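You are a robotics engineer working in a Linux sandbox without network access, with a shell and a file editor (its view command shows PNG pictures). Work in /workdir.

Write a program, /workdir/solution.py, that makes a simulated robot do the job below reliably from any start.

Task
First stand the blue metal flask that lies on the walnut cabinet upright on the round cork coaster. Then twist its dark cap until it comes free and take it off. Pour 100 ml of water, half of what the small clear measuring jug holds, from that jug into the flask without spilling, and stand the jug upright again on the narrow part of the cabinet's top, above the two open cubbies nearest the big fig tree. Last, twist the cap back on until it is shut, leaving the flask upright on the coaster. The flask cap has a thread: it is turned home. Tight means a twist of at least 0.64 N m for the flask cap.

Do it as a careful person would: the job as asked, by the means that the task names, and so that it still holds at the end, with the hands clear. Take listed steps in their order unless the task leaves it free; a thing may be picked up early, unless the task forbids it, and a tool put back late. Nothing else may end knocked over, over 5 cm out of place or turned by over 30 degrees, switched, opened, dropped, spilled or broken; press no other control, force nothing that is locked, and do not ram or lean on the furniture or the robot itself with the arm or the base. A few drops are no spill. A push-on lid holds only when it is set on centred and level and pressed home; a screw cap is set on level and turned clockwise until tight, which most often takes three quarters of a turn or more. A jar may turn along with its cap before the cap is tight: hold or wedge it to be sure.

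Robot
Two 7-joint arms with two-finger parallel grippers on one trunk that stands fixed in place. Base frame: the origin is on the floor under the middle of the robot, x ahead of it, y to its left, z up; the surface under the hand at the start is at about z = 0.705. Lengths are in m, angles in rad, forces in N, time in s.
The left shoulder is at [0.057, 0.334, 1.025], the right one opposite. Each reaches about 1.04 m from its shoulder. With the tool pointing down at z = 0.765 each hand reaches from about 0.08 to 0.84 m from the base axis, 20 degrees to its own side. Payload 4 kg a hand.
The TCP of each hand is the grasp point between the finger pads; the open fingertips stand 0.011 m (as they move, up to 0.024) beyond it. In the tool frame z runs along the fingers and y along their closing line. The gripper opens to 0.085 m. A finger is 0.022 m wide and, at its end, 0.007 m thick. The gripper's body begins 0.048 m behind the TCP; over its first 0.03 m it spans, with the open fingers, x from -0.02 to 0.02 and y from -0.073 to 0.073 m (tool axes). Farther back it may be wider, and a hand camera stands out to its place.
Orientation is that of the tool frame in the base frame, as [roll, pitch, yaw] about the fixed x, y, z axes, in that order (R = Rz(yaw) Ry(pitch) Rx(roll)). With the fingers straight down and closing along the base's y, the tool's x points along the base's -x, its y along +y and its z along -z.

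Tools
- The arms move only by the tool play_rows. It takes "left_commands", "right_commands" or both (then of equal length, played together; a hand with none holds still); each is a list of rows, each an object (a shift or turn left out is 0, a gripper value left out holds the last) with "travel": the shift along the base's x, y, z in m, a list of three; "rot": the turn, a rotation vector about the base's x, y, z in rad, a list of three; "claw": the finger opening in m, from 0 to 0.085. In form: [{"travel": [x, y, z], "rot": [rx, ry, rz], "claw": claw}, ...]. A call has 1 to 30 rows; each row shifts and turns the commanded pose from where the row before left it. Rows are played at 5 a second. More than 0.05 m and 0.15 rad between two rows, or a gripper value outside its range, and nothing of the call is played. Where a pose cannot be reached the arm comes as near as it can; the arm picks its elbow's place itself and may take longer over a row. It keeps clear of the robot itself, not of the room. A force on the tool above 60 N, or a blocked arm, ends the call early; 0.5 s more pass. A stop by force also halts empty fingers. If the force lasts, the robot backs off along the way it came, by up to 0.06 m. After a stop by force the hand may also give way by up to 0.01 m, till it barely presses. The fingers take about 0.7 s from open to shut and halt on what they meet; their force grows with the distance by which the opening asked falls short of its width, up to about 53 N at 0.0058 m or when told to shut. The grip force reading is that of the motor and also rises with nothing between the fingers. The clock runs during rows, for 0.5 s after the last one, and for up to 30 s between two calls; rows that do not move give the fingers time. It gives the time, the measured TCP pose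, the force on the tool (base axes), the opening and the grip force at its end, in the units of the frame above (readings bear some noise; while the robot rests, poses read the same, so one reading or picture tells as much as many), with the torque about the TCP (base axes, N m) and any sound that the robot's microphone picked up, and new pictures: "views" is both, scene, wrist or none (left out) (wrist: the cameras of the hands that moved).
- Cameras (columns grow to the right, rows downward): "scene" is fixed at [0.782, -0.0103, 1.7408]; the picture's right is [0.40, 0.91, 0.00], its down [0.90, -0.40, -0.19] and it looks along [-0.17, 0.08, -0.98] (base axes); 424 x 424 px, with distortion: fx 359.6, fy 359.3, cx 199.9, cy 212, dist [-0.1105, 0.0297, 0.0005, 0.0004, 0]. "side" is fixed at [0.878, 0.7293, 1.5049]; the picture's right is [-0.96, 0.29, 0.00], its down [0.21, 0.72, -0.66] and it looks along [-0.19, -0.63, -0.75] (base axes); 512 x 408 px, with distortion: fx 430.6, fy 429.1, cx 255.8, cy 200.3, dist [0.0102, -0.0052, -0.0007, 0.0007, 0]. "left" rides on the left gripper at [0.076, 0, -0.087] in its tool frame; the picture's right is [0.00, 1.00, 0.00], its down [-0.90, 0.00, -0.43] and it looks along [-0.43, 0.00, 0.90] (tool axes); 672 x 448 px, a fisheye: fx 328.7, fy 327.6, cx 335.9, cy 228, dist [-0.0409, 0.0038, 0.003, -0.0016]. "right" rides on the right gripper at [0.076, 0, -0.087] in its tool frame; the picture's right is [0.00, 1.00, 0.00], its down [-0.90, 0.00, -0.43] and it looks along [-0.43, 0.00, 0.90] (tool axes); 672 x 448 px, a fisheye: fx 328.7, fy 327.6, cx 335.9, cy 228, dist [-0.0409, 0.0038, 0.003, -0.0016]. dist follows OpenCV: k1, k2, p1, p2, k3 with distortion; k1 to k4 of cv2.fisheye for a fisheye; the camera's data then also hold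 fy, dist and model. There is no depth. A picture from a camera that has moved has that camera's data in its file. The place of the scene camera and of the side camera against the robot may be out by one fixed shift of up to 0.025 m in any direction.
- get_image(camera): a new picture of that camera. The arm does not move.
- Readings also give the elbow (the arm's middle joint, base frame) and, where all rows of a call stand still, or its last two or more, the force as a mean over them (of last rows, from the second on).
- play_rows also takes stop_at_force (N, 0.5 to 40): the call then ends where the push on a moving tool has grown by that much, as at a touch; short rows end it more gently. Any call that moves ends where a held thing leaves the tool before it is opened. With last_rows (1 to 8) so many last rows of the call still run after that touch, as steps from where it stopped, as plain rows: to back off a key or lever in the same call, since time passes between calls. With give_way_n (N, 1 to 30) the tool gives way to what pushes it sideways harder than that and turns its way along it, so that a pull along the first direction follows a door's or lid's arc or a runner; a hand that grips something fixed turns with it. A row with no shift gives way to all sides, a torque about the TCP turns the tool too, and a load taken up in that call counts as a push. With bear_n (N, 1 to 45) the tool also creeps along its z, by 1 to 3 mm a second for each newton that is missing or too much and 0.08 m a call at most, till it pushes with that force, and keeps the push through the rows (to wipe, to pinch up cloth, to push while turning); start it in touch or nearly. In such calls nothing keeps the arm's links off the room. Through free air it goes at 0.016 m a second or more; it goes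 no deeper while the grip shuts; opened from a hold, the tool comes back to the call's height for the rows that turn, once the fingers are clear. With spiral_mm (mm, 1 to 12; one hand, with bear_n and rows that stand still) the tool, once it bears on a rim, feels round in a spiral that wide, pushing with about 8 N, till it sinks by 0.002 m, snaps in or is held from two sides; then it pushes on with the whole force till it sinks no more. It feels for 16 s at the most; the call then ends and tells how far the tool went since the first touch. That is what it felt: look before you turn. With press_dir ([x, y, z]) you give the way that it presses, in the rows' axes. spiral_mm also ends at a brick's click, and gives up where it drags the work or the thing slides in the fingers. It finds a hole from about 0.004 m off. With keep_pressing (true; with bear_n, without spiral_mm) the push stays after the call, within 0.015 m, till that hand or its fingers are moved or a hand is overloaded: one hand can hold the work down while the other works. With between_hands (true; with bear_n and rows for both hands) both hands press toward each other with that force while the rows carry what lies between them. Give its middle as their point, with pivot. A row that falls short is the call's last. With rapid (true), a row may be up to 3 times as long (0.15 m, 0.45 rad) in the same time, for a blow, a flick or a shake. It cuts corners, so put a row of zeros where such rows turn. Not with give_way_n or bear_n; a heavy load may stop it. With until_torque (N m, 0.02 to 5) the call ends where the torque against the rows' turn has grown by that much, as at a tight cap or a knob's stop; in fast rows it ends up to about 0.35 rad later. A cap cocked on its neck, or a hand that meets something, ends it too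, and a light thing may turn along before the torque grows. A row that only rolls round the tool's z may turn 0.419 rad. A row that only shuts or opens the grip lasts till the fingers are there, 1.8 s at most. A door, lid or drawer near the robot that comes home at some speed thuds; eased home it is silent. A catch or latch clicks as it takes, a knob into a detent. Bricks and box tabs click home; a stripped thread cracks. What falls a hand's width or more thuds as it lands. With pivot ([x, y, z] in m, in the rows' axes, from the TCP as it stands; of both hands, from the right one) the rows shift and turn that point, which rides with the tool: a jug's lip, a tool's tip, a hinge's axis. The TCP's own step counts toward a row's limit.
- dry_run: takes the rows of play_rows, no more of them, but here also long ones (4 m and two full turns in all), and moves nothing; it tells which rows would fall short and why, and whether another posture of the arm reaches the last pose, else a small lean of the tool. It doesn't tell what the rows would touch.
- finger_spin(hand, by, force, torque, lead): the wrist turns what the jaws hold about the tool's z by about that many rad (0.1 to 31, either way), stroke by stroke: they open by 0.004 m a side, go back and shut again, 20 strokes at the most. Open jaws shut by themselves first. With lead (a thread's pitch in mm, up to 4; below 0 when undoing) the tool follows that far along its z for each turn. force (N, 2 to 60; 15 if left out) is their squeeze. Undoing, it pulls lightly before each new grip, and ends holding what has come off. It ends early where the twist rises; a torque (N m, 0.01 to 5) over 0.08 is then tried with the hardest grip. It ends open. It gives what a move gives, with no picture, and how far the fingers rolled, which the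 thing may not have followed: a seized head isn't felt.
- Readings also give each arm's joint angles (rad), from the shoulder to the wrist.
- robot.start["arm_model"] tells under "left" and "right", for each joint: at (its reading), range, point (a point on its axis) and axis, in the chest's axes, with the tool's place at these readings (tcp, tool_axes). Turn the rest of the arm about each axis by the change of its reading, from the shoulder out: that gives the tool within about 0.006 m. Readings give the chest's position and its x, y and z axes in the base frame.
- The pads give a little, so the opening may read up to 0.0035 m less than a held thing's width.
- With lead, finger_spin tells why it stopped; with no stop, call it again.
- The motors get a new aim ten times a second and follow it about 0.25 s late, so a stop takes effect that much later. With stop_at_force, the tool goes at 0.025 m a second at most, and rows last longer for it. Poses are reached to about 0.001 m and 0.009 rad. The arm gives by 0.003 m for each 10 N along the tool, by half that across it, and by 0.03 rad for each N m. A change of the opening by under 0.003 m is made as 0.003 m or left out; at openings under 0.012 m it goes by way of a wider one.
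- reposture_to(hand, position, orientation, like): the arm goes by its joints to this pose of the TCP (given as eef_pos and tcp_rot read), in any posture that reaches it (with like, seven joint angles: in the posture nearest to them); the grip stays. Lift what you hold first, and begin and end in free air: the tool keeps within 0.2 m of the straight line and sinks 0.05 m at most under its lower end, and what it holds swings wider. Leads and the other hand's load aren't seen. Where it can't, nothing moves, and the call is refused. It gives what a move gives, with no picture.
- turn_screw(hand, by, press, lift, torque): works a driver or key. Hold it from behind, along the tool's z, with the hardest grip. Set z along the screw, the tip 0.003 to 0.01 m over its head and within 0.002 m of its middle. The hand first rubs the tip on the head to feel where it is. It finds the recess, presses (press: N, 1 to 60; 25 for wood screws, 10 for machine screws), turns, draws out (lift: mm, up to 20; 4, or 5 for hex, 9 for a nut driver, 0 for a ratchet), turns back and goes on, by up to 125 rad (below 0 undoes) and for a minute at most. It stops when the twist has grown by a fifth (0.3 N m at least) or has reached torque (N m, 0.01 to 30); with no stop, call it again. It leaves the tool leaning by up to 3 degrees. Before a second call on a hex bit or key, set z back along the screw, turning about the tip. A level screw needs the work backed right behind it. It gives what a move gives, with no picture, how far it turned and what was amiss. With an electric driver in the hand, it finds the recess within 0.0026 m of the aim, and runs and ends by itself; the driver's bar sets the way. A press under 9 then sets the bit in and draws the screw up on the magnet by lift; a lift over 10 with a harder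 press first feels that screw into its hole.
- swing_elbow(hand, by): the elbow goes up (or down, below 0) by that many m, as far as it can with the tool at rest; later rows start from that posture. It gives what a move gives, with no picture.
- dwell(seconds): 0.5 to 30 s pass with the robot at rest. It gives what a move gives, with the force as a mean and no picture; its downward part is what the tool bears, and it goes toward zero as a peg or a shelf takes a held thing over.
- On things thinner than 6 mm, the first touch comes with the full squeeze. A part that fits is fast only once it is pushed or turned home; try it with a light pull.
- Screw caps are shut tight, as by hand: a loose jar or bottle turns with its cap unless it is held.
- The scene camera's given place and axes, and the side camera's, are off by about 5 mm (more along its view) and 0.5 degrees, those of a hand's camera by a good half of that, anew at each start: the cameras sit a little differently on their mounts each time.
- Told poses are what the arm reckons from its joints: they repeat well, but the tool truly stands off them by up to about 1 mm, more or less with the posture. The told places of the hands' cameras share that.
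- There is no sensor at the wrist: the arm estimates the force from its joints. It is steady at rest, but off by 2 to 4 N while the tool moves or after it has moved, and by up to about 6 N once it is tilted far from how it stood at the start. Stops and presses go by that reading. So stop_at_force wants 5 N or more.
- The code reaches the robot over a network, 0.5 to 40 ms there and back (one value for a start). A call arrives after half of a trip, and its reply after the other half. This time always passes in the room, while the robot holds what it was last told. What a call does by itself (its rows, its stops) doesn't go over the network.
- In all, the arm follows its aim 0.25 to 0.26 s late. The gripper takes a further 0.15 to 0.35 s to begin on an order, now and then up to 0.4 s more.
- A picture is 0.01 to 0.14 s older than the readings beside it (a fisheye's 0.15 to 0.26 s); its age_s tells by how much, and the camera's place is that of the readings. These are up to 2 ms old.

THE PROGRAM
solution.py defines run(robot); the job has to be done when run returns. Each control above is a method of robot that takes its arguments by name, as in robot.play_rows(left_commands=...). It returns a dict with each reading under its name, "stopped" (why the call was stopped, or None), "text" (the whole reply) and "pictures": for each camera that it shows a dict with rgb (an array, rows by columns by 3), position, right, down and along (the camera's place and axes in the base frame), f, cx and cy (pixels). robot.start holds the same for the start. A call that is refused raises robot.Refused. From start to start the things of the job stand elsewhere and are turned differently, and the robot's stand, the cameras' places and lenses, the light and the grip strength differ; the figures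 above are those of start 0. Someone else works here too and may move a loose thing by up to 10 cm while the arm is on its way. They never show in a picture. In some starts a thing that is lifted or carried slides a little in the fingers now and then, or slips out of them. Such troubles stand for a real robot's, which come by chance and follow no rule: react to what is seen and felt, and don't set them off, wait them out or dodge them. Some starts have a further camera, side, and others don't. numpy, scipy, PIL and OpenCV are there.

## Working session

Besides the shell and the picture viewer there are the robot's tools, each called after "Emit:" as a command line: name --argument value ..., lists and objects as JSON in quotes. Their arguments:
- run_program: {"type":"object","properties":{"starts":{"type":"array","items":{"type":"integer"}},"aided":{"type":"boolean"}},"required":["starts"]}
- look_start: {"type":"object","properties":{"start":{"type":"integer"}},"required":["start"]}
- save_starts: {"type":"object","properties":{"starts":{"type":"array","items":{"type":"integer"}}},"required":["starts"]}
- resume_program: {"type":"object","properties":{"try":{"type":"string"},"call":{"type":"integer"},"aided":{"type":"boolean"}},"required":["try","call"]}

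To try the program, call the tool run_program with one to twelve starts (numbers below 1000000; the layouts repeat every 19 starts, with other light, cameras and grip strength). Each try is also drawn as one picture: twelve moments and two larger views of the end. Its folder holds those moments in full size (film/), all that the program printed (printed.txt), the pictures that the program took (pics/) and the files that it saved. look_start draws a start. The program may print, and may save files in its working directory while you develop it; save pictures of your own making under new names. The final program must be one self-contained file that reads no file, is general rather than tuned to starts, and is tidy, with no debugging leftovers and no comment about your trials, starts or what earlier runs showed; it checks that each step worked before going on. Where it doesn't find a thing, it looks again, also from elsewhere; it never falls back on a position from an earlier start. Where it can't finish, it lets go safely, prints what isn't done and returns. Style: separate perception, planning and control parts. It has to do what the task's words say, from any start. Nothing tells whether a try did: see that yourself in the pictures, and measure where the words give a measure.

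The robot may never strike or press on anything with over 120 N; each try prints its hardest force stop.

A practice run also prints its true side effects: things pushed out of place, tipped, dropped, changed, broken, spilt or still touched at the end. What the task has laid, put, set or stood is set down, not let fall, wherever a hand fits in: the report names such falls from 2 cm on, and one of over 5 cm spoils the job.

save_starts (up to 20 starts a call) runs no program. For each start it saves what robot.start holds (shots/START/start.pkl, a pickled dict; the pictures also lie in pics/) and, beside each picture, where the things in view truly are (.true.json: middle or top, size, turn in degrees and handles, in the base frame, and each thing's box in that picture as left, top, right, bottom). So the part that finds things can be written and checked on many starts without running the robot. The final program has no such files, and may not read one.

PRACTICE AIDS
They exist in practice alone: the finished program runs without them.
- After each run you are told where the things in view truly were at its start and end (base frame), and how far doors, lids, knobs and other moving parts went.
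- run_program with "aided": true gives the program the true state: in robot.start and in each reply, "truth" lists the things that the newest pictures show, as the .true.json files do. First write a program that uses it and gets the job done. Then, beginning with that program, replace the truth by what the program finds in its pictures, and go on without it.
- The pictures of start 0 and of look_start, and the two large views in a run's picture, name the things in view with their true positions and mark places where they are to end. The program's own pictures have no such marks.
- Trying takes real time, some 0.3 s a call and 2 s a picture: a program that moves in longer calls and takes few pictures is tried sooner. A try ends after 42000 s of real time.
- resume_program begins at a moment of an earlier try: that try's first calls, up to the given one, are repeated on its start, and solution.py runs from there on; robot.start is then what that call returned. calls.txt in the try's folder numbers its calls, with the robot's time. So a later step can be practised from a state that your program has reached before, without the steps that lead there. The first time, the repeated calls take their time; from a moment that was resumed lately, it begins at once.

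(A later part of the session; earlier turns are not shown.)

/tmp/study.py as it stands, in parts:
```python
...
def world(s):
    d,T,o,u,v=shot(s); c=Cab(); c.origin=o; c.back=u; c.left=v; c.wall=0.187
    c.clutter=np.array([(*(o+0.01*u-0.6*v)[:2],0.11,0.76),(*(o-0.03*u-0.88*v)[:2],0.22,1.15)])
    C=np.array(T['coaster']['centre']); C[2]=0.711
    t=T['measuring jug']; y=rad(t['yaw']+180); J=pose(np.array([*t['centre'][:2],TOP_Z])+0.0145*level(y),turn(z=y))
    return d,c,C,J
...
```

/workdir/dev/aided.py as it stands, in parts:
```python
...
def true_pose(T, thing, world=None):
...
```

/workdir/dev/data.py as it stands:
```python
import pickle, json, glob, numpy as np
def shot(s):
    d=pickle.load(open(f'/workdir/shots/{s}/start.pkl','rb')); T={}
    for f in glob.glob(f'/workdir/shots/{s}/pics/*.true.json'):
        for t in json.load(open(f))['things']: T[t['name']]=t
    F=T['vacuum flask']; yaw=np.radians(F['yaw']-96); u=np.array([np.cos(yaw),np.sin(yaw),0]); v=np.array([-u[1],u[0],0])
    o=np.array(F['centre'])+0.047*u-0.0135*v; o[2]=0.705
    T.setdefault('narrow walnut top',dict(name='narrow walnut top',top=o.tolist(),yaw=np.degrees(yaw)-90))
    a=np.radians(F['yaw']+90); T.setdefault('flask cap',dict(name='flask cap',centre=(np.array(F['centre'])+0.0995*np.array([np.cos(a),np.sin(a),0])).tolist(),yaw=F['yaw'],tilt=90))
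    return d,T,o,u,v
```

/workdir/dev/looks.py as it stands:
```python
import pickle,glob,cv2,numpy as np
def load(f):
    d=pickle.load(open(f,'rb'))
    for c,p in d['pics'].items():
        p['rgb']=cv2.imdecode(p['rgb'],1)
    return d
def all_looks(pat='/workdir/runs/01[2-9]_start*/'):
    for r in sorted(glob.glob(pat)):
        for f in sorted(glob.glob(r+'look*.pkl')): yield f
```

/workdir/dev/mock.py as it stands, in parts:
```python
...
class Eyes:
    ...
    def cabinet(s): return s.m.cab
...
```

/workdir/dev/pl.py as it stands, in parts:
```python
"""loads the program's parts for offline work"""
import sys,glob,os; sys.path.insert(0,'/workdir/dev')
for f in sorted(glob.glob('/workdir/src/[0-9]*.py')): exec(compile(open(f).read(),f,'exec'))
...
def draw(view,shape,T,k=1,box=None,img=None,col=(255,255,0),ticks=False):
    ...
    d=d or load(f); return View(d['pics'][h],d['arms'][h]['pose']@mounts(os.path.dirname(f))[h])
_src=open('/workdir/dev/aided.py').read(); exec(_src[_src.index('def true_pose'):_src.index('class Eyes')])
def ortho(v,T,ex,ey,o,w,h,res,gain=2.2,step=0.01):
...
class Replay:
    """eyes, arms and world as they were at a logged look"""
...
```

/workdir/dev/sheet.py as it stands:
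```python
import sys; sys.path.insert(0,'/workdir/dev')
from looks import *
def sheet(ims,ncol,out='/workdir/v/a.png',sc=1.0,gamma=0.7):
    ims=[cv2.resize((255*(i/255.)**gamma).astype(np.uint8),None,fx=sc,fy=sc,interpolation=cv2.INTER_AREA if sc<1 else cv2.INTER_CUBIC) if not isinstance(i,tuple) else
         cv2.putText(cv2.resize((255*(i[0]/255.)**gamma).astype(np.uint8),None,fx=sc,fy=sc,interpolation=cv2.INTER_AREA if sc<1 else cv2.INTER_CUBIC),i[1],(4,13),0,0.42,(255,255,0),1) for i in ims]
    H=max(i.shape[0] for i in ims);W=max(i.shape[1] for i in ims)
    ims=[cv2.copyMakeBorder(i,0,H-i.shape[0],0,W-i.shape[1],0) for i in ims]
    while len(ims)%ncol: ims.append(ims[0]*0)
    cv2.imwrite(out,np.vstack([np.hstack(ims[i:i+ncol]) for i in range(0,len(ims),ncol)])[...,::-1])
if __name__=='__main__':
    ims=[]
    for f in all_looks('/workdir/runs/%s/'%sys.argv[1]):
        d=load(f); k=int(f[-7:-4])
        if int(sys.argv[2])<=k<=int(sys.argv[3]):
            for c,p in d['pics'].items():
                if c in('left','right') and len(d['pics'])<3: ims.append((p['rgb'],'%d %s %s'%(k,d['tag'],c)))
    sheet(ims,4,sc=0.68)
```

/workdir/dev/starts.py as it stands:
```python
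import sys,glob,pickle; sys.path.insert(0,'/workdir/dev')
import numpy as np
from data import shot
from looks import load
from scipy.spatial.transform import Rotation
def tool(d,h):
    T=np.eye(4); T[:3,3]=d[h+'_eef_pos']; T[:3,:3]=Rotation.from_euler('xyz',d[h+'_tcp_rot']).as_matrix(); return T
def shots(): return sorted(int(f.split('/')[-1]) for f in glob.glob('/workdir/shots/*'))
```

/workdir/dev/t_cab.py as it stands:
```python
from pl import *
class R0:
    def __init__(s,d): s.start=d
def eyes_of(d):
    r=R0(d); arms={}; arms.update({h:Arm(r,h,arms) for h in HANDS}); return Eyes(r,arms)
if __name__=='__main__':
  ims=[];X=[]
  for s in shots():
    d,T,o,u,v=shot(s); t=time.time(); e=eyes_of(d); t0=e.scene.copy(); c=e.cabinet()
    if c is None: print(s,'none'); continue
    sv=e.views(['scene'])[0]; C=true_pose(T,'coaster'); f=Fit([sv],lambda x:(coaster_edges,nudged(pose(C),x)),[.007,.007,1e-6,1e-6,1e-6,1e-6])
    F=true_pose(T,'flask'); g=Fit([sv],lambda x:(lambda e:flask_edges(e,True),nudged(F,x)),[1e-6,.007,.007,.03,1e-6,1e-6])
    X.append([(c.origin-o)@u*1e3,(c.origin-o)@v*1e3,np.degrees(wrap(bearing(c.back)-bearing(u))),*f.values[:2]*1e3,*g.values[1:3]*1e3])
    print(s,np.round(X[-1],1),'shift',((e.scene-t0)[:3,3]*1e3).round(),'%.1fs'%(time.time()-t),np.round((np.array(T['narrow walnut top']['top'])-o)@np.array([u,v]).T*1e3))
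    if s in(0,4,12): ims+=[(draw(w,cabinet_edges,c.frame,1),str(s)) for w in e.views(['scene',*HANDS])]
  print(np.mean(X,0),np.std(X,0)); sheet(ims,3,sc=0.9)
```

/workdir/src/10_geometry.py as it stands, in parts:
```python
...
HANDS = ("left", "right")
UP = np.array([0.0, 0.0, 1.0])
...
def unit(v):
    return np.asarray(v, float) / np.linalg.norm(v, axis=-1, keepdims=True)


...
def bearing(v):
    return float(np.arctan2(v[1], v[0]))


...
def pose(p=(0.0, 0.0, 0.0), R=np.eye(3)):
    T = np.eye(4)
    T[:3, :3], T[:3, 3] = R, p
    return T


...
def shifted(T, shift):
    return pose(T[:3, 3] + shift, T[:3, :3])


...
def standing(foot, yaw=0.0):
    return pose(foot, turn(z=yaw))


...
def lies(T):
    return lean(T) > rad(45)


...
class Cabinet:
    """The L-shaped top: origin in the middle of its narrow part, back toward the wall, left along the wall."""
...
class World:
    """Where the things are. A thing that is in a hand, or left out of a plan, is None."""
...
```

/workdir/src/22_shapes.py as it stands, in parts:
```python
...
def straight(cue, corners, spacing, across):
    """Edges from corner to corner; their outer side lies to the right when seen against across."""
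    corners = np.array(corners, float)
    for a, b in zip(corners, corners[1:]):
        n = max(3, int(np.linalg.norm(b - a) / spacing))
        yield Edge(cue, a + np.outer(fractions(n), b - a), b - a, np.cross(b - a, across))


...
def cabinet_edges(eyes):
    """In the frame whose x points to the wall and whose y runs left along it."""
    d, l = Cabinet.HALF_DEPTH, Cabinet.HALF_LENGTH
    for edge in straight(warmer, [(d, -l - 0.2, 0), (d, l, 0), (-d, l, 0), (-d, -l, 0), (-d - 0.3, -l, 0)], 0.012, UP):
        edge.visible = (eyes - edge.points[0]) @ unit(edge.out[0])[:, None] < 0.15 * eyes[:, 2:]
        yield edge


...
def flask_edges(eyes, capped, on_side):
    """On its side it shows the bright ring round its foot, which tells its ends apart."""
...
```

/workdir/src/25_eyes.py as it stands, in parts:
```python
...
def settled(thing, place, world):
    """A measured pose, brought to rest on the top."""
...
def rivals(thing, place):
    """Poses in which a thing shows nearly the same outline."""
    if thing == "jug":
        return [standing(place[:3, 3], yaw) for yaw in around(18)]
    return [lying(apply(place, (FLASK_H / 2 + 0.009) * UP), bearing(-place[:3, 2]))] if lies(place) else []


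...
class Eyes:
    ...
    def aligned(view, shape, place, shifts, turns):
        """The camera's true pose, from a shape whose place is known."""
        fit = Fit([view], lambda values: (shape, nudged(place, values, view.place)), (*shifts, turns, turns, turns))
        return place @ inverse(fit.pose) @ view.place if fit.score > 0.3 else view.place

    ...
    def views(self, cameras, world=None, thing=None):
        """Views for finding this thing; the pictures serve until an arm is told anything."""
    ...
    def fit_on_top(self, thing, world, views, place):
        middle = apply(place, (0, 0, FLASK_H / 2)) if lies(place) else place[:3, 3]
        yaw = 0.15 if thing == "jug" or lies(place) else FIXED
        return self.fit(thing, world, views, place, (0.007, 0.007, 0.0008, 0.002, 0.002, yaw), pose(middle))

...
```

View /workdir/v/a.png

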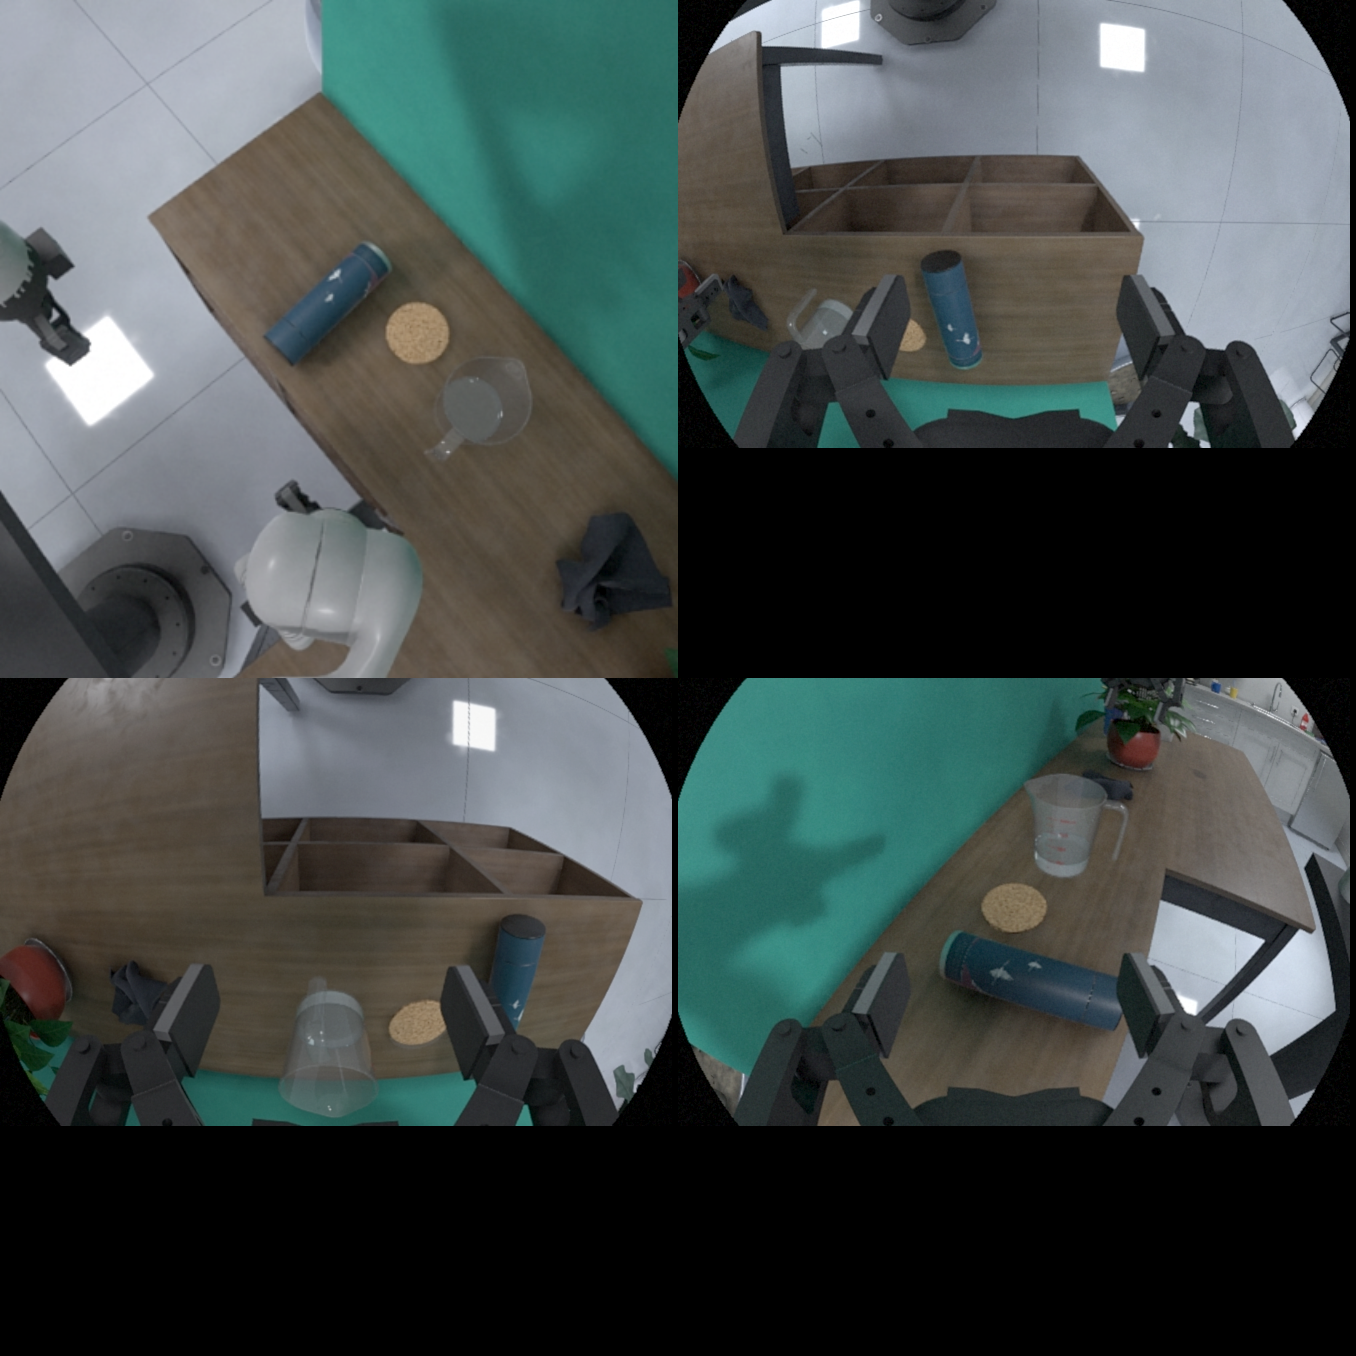

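```bash
cd /workdir && export OMP_NUM_THREADS=1 && sed -i "s/^_src=open('\/workdir\/dev\/aided.py').read(); /_src=open('\/workdir\/dev\/aided.py').read(); exec(_src[_src.index('NAMES='):_src.index('class Spy')]); /" dev/pl.py && python3 - <<'E'
import sys; sys.path.insert(0,'dev')
from pl import *
r=Replay('runs/016_start68',2); e=r.eyes; W=r.world; v=e.views(['scene'])[0]
ims=[draw(v,cabinet_edges,W.cabinet.frame,1.3)]
F=true_pose(r.T,'flask'); F=settled('flask',shifted(F,(0.003,0.012,0)),W)
for P in (F,rivals('flask',F)[0]):
    f=e.fit_on_top('flask',W,[v],P); print(f.score,f.count,f.pose[:3,3]); ims.append(draw(v,lambda x:flask_edges(x,True,True),f.pose,5,(550,550)))
f=e.fit_on_top('coaster',W,[v],W.coaster); print(f.score); ims.append(draw(v,coaster_edges,f.pose,8,(550,550)))
sheet(ims,2)
E
```

```text
0.5293734153460854 146 [0.8811 0.206  0.7379]
0.529461329605703 109 [0.6473 0.1835 0.738 ]
0.48338272380503206
```

View /workdir/v/a.png

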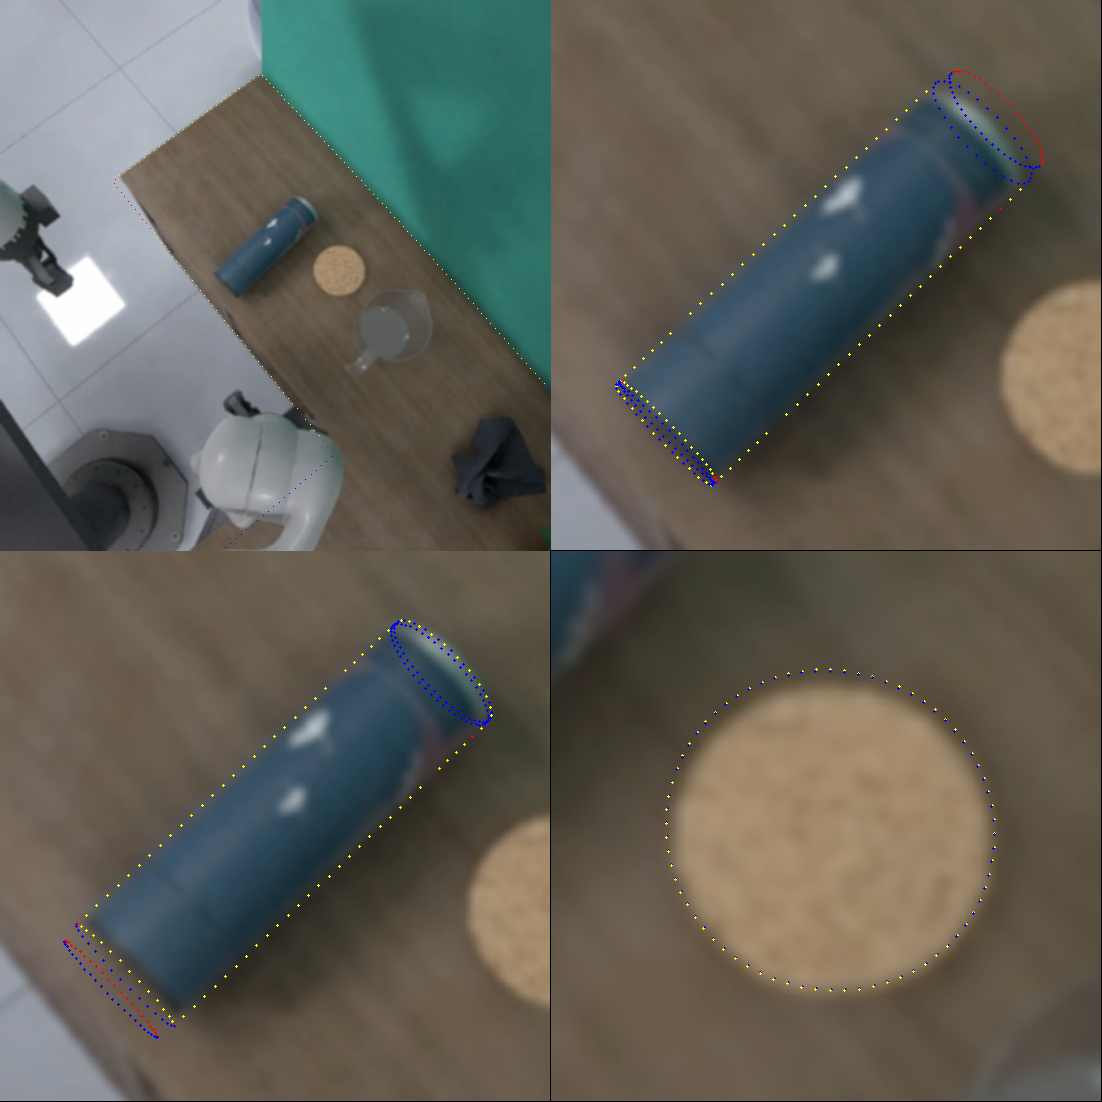

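```bash
cd /workdir && export OMP_NUM_THREADS=1 && cat > /tmp/t.py <<'E'
import sys; sys.path.insert(0,'/workdir/dev')
from t_cab import *
import pl
def edges(lim):
    def cabinet_edges(eyes):
        d, l = Cabinet.HALF_DEPTH, Cabinet.HALF_LENGTH
        for edge in straight(warmer, [(d, -l - 0.2, 0), (d, l, 0), (-d, l, 0), (-d, -l, 0), (-d - 0.3, -l, 0)], 0.012, UP):
            edge.visible = (eyes - edge.points[0]) @ unit(edge.out[0])[:, None] < lim * eyes[:, 2:]
            yield edge
    return cabinet_edges
for s in shots()+[68]:
    if s==68: r=Replay('/workdir/runs/016_start68',0); e=r.eyes; P=Replay('/workdir/runs/016_start68',1).world.cabinet.frame; o=P[:3,3]; u=P[:3,0]; v=P[:3,1]
    else: d,T,o,u,v=shot(s); e=eyes_of(d); P=standing(o,bearing(u))
    sv=e.views(['scene'])[0]; c=e.scene[:3,3]-o
    print(s,'cam u%.2f v%.2f h%.2f'%(c@u,c@v,c[2]),*[np.round(1e3*(e.aligned(sv,edges(l),P,(0.015,)*3,0.006)-e.scene)[:3,3]) for l in (0.15,0.01)])
E
python3 /tmp/t.py
```

```text
0 cam u-0.03 v-0.18 h1.04 [  9. -11. -28.] [  7.  -3. -31.]
1 cam u-0.01 v0.20 h1.03 [  4.   6. -30.] [  4.   6. -30.]
2 cam u-0.21 v0.31 h1.05 [  6.  -7. -50.] [-11.  -5.  -5.]
3 cam u-0.04 v0.33 h0.98 [ -8.   4. -29.] [ -8.   4. -29.]
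4 cam u-0.12 v-0.22 h1.03 [ -1.  -7. -17.] [ -6.   4. -21.]
5 cam u-0.01 v0.28 h0.98 [ 10.   1. -29.] [ 10.   1. -29.]
6 cam u-0.17 v0.06 h1.07 [  3.   4. -19.] [  3.   4. -19.]
7 cam u-0.03 v0.21 h1.00 [  3.   5. -30.] [  3.   5. -30.]
8 cam u-0.15 v0.24 h1.00 [  3.  -6. -28.] [  3.  -6. -28.]
9 cam u-0.11 v-0.07 h1.07 [  4.  -0. -29.] [  4.  -0. -29.]
10 cam u-0.07 v-0.10 h1.05 [  7.   8. -27.] [  7.   8. -27.]
11 cam u0.00 v0.01 h1.04 [  1.   6. -33.] [  1.   6. -33.]
12 cam u-0.06 v-0.38 h1.09 [ -1.   1. -31.] [ -1.   1. -31.]
13 cam u0.00 v-0.07 h1.05 [  3.   1. -26.] [  3.   1. -26.]
14 cam u-0.03 v0.18 h1.03 [ -3.  13. -38.] [ -3.  13. -38.]
15 cam u-0.37 v-0.02 h1.02 [-10. -14. -10.] [-10. -14. -10.]
16 cam u-0.02 v-0.06 h1.05 [  5.   6. -39.] [  5.   6. -39.]
17 cam u-0.06 v0.30 h1.00 [ -3.  -6. -18.] [ -3.  -6. -18.]
18 cam u-0.04 v-0.12 h1.03 [  1.  -1. -11.] [  1.  -1. -11.]
19 cam u0.04 v-0.09 h1.04 [  5.   9. -24.] [  5.   9. -24.]
20 cam u-0.04 v-0.07 h1.07 [ 14.   1. -31.] [ 14.   1. -31.]
21 cam u-0.25 v-0.28 h1.03 [  6.  -5. -16.] [  2. -12.  -7.]
22 cam u0.05 v-0.06 h1.04 [  0.   5. -26.] [  0.   5. -26.]
23 cam u0.03 v0.11 h1.04 [ -2.   3. -28.] [ -2.   3. -28.]
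24 cam u-0.08 v0.02 h1.03 [ -0.   2. -25.] [ -0.   2. -25.]
25 cam u-0.08 v-0.11 h1.06 [ -3.   5. -30.] [ -3.   5. -30.]
26 cam u-0.01 v-0.26 h1.02 [  4.  -6. -35.] [  3.   4. -38.]
27 cam u-0.37 v-0.17 h0.99 [-11.   4.  -4.] [-11.   4.  -4.]
28 cam u-0.10 v-0.14 h1.06 [  2.   8. -37.] [  2.   8. -37.]
29 cam u-0.07 v-0.09 h1.07 [ 12.   7. -36.] [ 12.   7. -36.]
30 cam u0.02 v0.31 h1.00 [-11.  11. -31.] [-11.  11. -31.]
31 cam u0.05 v-0.12 h1.10 [  2.   8. -28.] [  2.   8. -28.]
32 cam u0.03 v-0.06 h1.04 [ -5.   2. -43.] [ -5.   2. -43.]
33 cam u-0.04 v-0.14 h1.04 [  1.   4. -28.] [  1.   4. -28.]
34 cam u-0.02 v-0.03 h1.06 [  4.   0. -29.] [  4.   0. -29.]
35 cam u0.06 v-0.06 h1.03 [  5.   8. -17.] [  5.   8. -17.]
36 cam u0.01 v-0.29 h1.00 [  3.  -7. -24.] [  2.   3. -26.]
37 cam u-0.04 v0.10 h1.02 [ -2.   8. -34.] [ -2.   8. -34.]
38 cam u-0.02 v0.01 h1.05 [ -1.   5. -32.] [ -1.   5. -32.]
39 cam u0.03 v-0.03 h1.05 [  6.   1. -22.] [  6.   1. -22.]
68 cam u-0.24 v-0.19 h1.02 [ 24.  23. -70.] [-5. -6. -5.]
```

```bash
cd /workdir && export OMP_NUM_THREADS=1 && sed -i 's/< 0.15 \* eyes\[:, 2:\]/< 0.01/' src/22_shapes.py && cat > /tmp/t.py <<'E'
import sys; sys.path.insert(0,'/workdir/dev')
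from t_cab import *
def test(e,W,cam,F,tag):
    v=e.views([cam],W,'flask'); f=e.fit_on_top('flask',W,v,F)
    if cam=='scene': f=e.fit_on_top('flask',W,v,settled('flask',f.pose,W))
    g=e.fit_on_top('flask',W,v,rivals('flask',f.pose)[0])
    return '%s %.2f/%.2f n%d/%d ev %.0f/%.0f%s'%(cam[0],f.score,g.score,f.count,g.count,f.evidence,g.evidence,' <<<' if g.evidence>f.evidence-4 and max(f.score,g.score)>0.4 else '')
for s in shots():
    d,T,o,u,v=shot(s); e=eyes_of(d); W=World(e.cabinet()); F=true_pose(T,'flask')
    print(s,' | '.join(test(e,W,c,F,s) for c in ('scene',*HANDS)),flush=True)
for run in sorted(glob.glob('/workdir/runs/016*')):
    for k in range(1,20):
        r=Replay(run,k)
        if r.d['tag']=='locate flask' and r.cam in HANDS and lies(true_pose(r.T,'flask')): print(run[-2:],k,test(r.eyes,r.world,r.cam,true_pose(r.T,'flask'),''))
E
python3 /tmp/t.py
```

```text
0 s 0.74/0.56 n109/109 ev 56/34 | l 0.74/0.53 n116/78 ev 59/24 | r 0.70/0.48 n97/87 ev 45/20
1 s 0.77/0.59 n109/109 ev 59/38 | l 0.62/0.65 n99/79 ev 38/34 | r 0.50/0.09 n30/3 ev 11/0
2 s 0.72/0.51 n109/109 ev 53/28 | l 0.69/0.67 n127/100 ev 57/44 | r 0.11/0.14 n23/7 ev -3/0
3 s 0.78/0.61 n109/109 ev 60/40 | l 0.72/0.53 n127/92 ev 61/27 | r 0.72/0.48 n83/73 ev 42/18
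4 s 0.78/0.60 n109/109 ev 60/39 | l 0.60/0.52 n105/60 ev 38/19 | r 0.63/0.42 n77/67 ev 31/12
5 s 0.76/0.59 n109/109 ev 58/37 | l 0.71/0.62 n146/109 ev 67/41 | r 0.72/0.42 n67/54 ev 35/11
6 s 0.77/0.60 n109/109 ev 59/39 | l 0.58/0.67 n75/47 ev 27/24 <<< | r 0.42/0.59 n60/34 ev 11/16 <<<
7 s 0.78/0.60 n109/109 ev 60/38 | l 0.65/0.65 n113/73 ev 46/32 | r 0.67/0.47 n81/71 ev 37/17
8 s 0.78/0.60 n109/109 ev 60/39 | l 0.73/0.56 n129/92 ev 62/29 | r 0.68/0.49 n98/87 ev 44/21
9 s 0.75/0.57 n109/109 ev 56/35 | l 0.62/0.64 n96/65 ev 37/29 | r 0.72/0.44 n68/54 ev 36/12
10 s 0.76/0.58 n109/109 ev 57/37 | l 0.73/0.65 n137/108 ev 67/44 | r 0.68/0.34 n59/45 ev 29/5
11 s 0.75/0.58 n109/109 ev 57/36 | l 0.73/0.56 n132/94 ev 64/30 | r 0.71/0.46 n94/83 ev 45/18
12 s 0.80/0.61 n109/109 ev 62/40 | l 0.70/0.55 n109/109 ev 50/33 | r 0.61/0.51 n118/87 ev 42/24
13 s 0.72/0.55 n109/109 ev 53/33 | l 0.75/0.65 n140/101 ev 71/42 | r 0.68/0.37 n51/27 ev 26/6
14 s 0.78/0.59 n109/109 ev 60/38 | l 0.73/0.64 n146/109 ev 71/44 | r 0.69/0.41 n69/60 ev 34/11
15 s 0.72/0.58 n146/109 ev 69/37 | l 0.63/0.68 n103/75 ev 41/35 | r 0.63/0.43 n73/64 ev 31/12
16 s 0.76/0.58 n109/109 ev 57/36 | l 0.67/0.63 n146/109 ev 61/42 | r 0.74/0.41 n54/36 ev 31/8
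17 s 0.78/0.60 n109/109 ev 60/39 | l 0.75/0.65 n146/109 ev 74/45 | r 0.71/0.50 n89/75 ev 44/20
18 s 0.74/0.56 n109/109 ev 56/34 | l 0.71/0.68 n119/88 ev 56/40 | r 0.70/0.39 n60/46 ev 31/8
19 s 0.72/0.56 n109/109 ev 53/34 | l 0.74/0.63 n146/109 ev 72/42 | r 0.67/0.32 n60/45 ev 29/4
20 s 0.76/0.59 n109/109 ev 57/37 | l 0.70/0.64 n146/109 ev 66/43 | r 0.63/0.14 n36/19 ev 18/-2
21 s 0.75/0.52 n146/109 ev 74/30 | l 0.71/0.64 n146/109 ev 66/44 | r 0.69/0.38 n67/53 ev 33/8
22 s 0.71/0.56 n109/109 ev 52/34 | l 0.63/0.50 n95/56 ev 37/16 | r 0.72/0.51 n87/73 ev 44/20
23 s 0.77/0.59 n109/109 ev 58/38 | l 0.67/0.68 n109/79 ev 47/37 | r 0.64/0.43 n71/60 ev 31/12
24 s 0.75/0.57 n109/109 ev 57/36 | l 0.67/0.61 n146/109 ev 61/39 | r 0.67/0.46 n88/77 ev 40/17
25 s 0.75/0.57 n109/109 ev 56/35 | l 0.71/0.63 n146/109 ev 67/42 | r 0.55/0.39 n33/10 ev 14/5
26 s 0.76/0.59 n109/109 ev 58/38 | l 0.70/0.61 n146/109 ev 65/39 | r 0.68/0.38 n42/27 ev 23/6
27 s 0.62/0.58 n146/109 ev 53/37 | l 0.71/0.62 n146/109 ev 67/41 | r 0.60/0.42 n97/88 ev 35/15
28 s 0.75/0.57 n109/109 ev 57/35 | l 0.69/0.64 n124/88 ev 56/36 | r 0.68/0.34 n60/40 ev 29/5
29 s 0.75/0.57 n109/109 ev 56/35 | l 0.72/0.61 n146/109 ev 69/40 | r 0.71/0.45 n68/54 ev 35/12
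30 s 0.78/0.61 n109/109 ev 60/39 | l 0.74/0.65 n124/87 ev 62/37 | r 0.72/0.43 n66/53 ev 35/11
31 s 0.75/0.58 n109/109 ev 56/37 | l 0.71/0.56 n146/109 ev 66/34 | r 0.61/0.53 n120/88 ev 43/26
32 s 0.70/0.53 n109/109 ev 51/31 | l 0.75/0.64 n125/85 ev 63/36 | r 0.71/0.48 n77/63 ev 39/16
33 s 0.76/0.58 n109/109 ev 58/37 | l 0.61/0.38 n91/50 ev 34/8 | r 0.67/0.44 n71/62 ev 33/13
34 s 0.78/0.60 n109/109 ev 60/38 | l 0.68/0.65 n126/94 ev 55/39 | r 0.70/0.42 n67/54 ev 34/11
35 s 0.70/0.56 n109/109 ev 51/33 | l 0.67/0.62 n103/57 ev 44/24 | r 0.69/0.49 n85/76 ev 40/20
36 s 0.76/0.61 n109/109 ev 57/40 | l 0.71/0.59 n146/109 ev 67/38 | r 0.73/0.53 n90/77 ev 46/23
37 s 0.75/0.58 n109/109 ev 57/36 | l 0.68/0.64 n131/99 ev 56/40 | r 0.72/0.42 n60/40 ev 32/9
38 s 0.74/0.57 n109/109 ev 56/35 | l 0.75/0.62 n146/109 ev 73/42 | r 0.71/0.52 n90/76 ev 44/22
39 s 0.75/0.58 n109/109 ev 56/37 | l 0.66/0.65 n112/78 ev 47/34 | r 0.58/0.21 n41/31 ev 17/-1
57 12 l 0.62/0.55 n142/105 ev 52/32
58 12 l 0.62/0.54 n140/101 ev 51/30
59 16 l 0.62/0.54 n140/101 ev 51/30
60 12 l 0.63/0.55 n142/105 ev 53/32
63 12 l 0.66/0.58 n142/105 ev 57/35
66 12 l 0.65/0.59 n142/105 ev 56/36
68 12 l 0.73/0.67 n98/79 ev 49/36
69 12 l 0.58/0.50 n142/105 ev 45/26
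```

```bash
cd /workdir && ls src dev && wc -l src/* && cat build.sh
```

```text
dev:
C.pkl
aided.py
cam.py
data.py
e1.py
e2.py
e3.py
e4.py
e5.py
e6.py
ed.py
ex.py
fingers.py
fingers_ba.py
kin.py
lib0.py
looks.py
mock.py
mocks.sh
nullsp.py
nullsp2.py
pl.py
sheet.py
shp.py
starts.py
study.py
t_cab.py
t_cab2.py
t_end.py
t_flip.py
t_j5.py
t_j6.py
t_loc.py
t_start.py
t_trk.py
t_v.py
t_v2.py
t_v3.py
t_w.py
torque.py
tune.py
tune2.py
why.py

src:
00_head.py
10_geometry.py
20_views.py
22_shapes.py
25_eyes.py
30_plan.py
35_moves.py
40_control.py
45_crew.py
50_job.py
    14 src/00_head.py
   231 src/10_geometry.py
   156 src/20_views.py
   187 src/22_shapes.py
   217 src/25_eyes.py
   286 src/30_plan.py
   288 src/35_moves.py
   176 src/40_control.py
   182 src/45_crew.py
   421 src/50_job.py
  2158 total
#!/bin/bash
# build.sh [dev files..] : solution.py = src parts (+ dev parts)
cd /workdir; python3 - "$@" <<'P'
import sys,glob
parts=sorted(glob.glob('src/[0-9]*.py'))+sys.argv[1:]
open('solution.py','w').write('\n\n\n'.join(open(p).read().strip('\n') for p in parts).replace('Rotation\n\n\n#','Rotation\n\n#')+'\n')
P
python3 -m py_compile solution.py && wc -l solution.py
```

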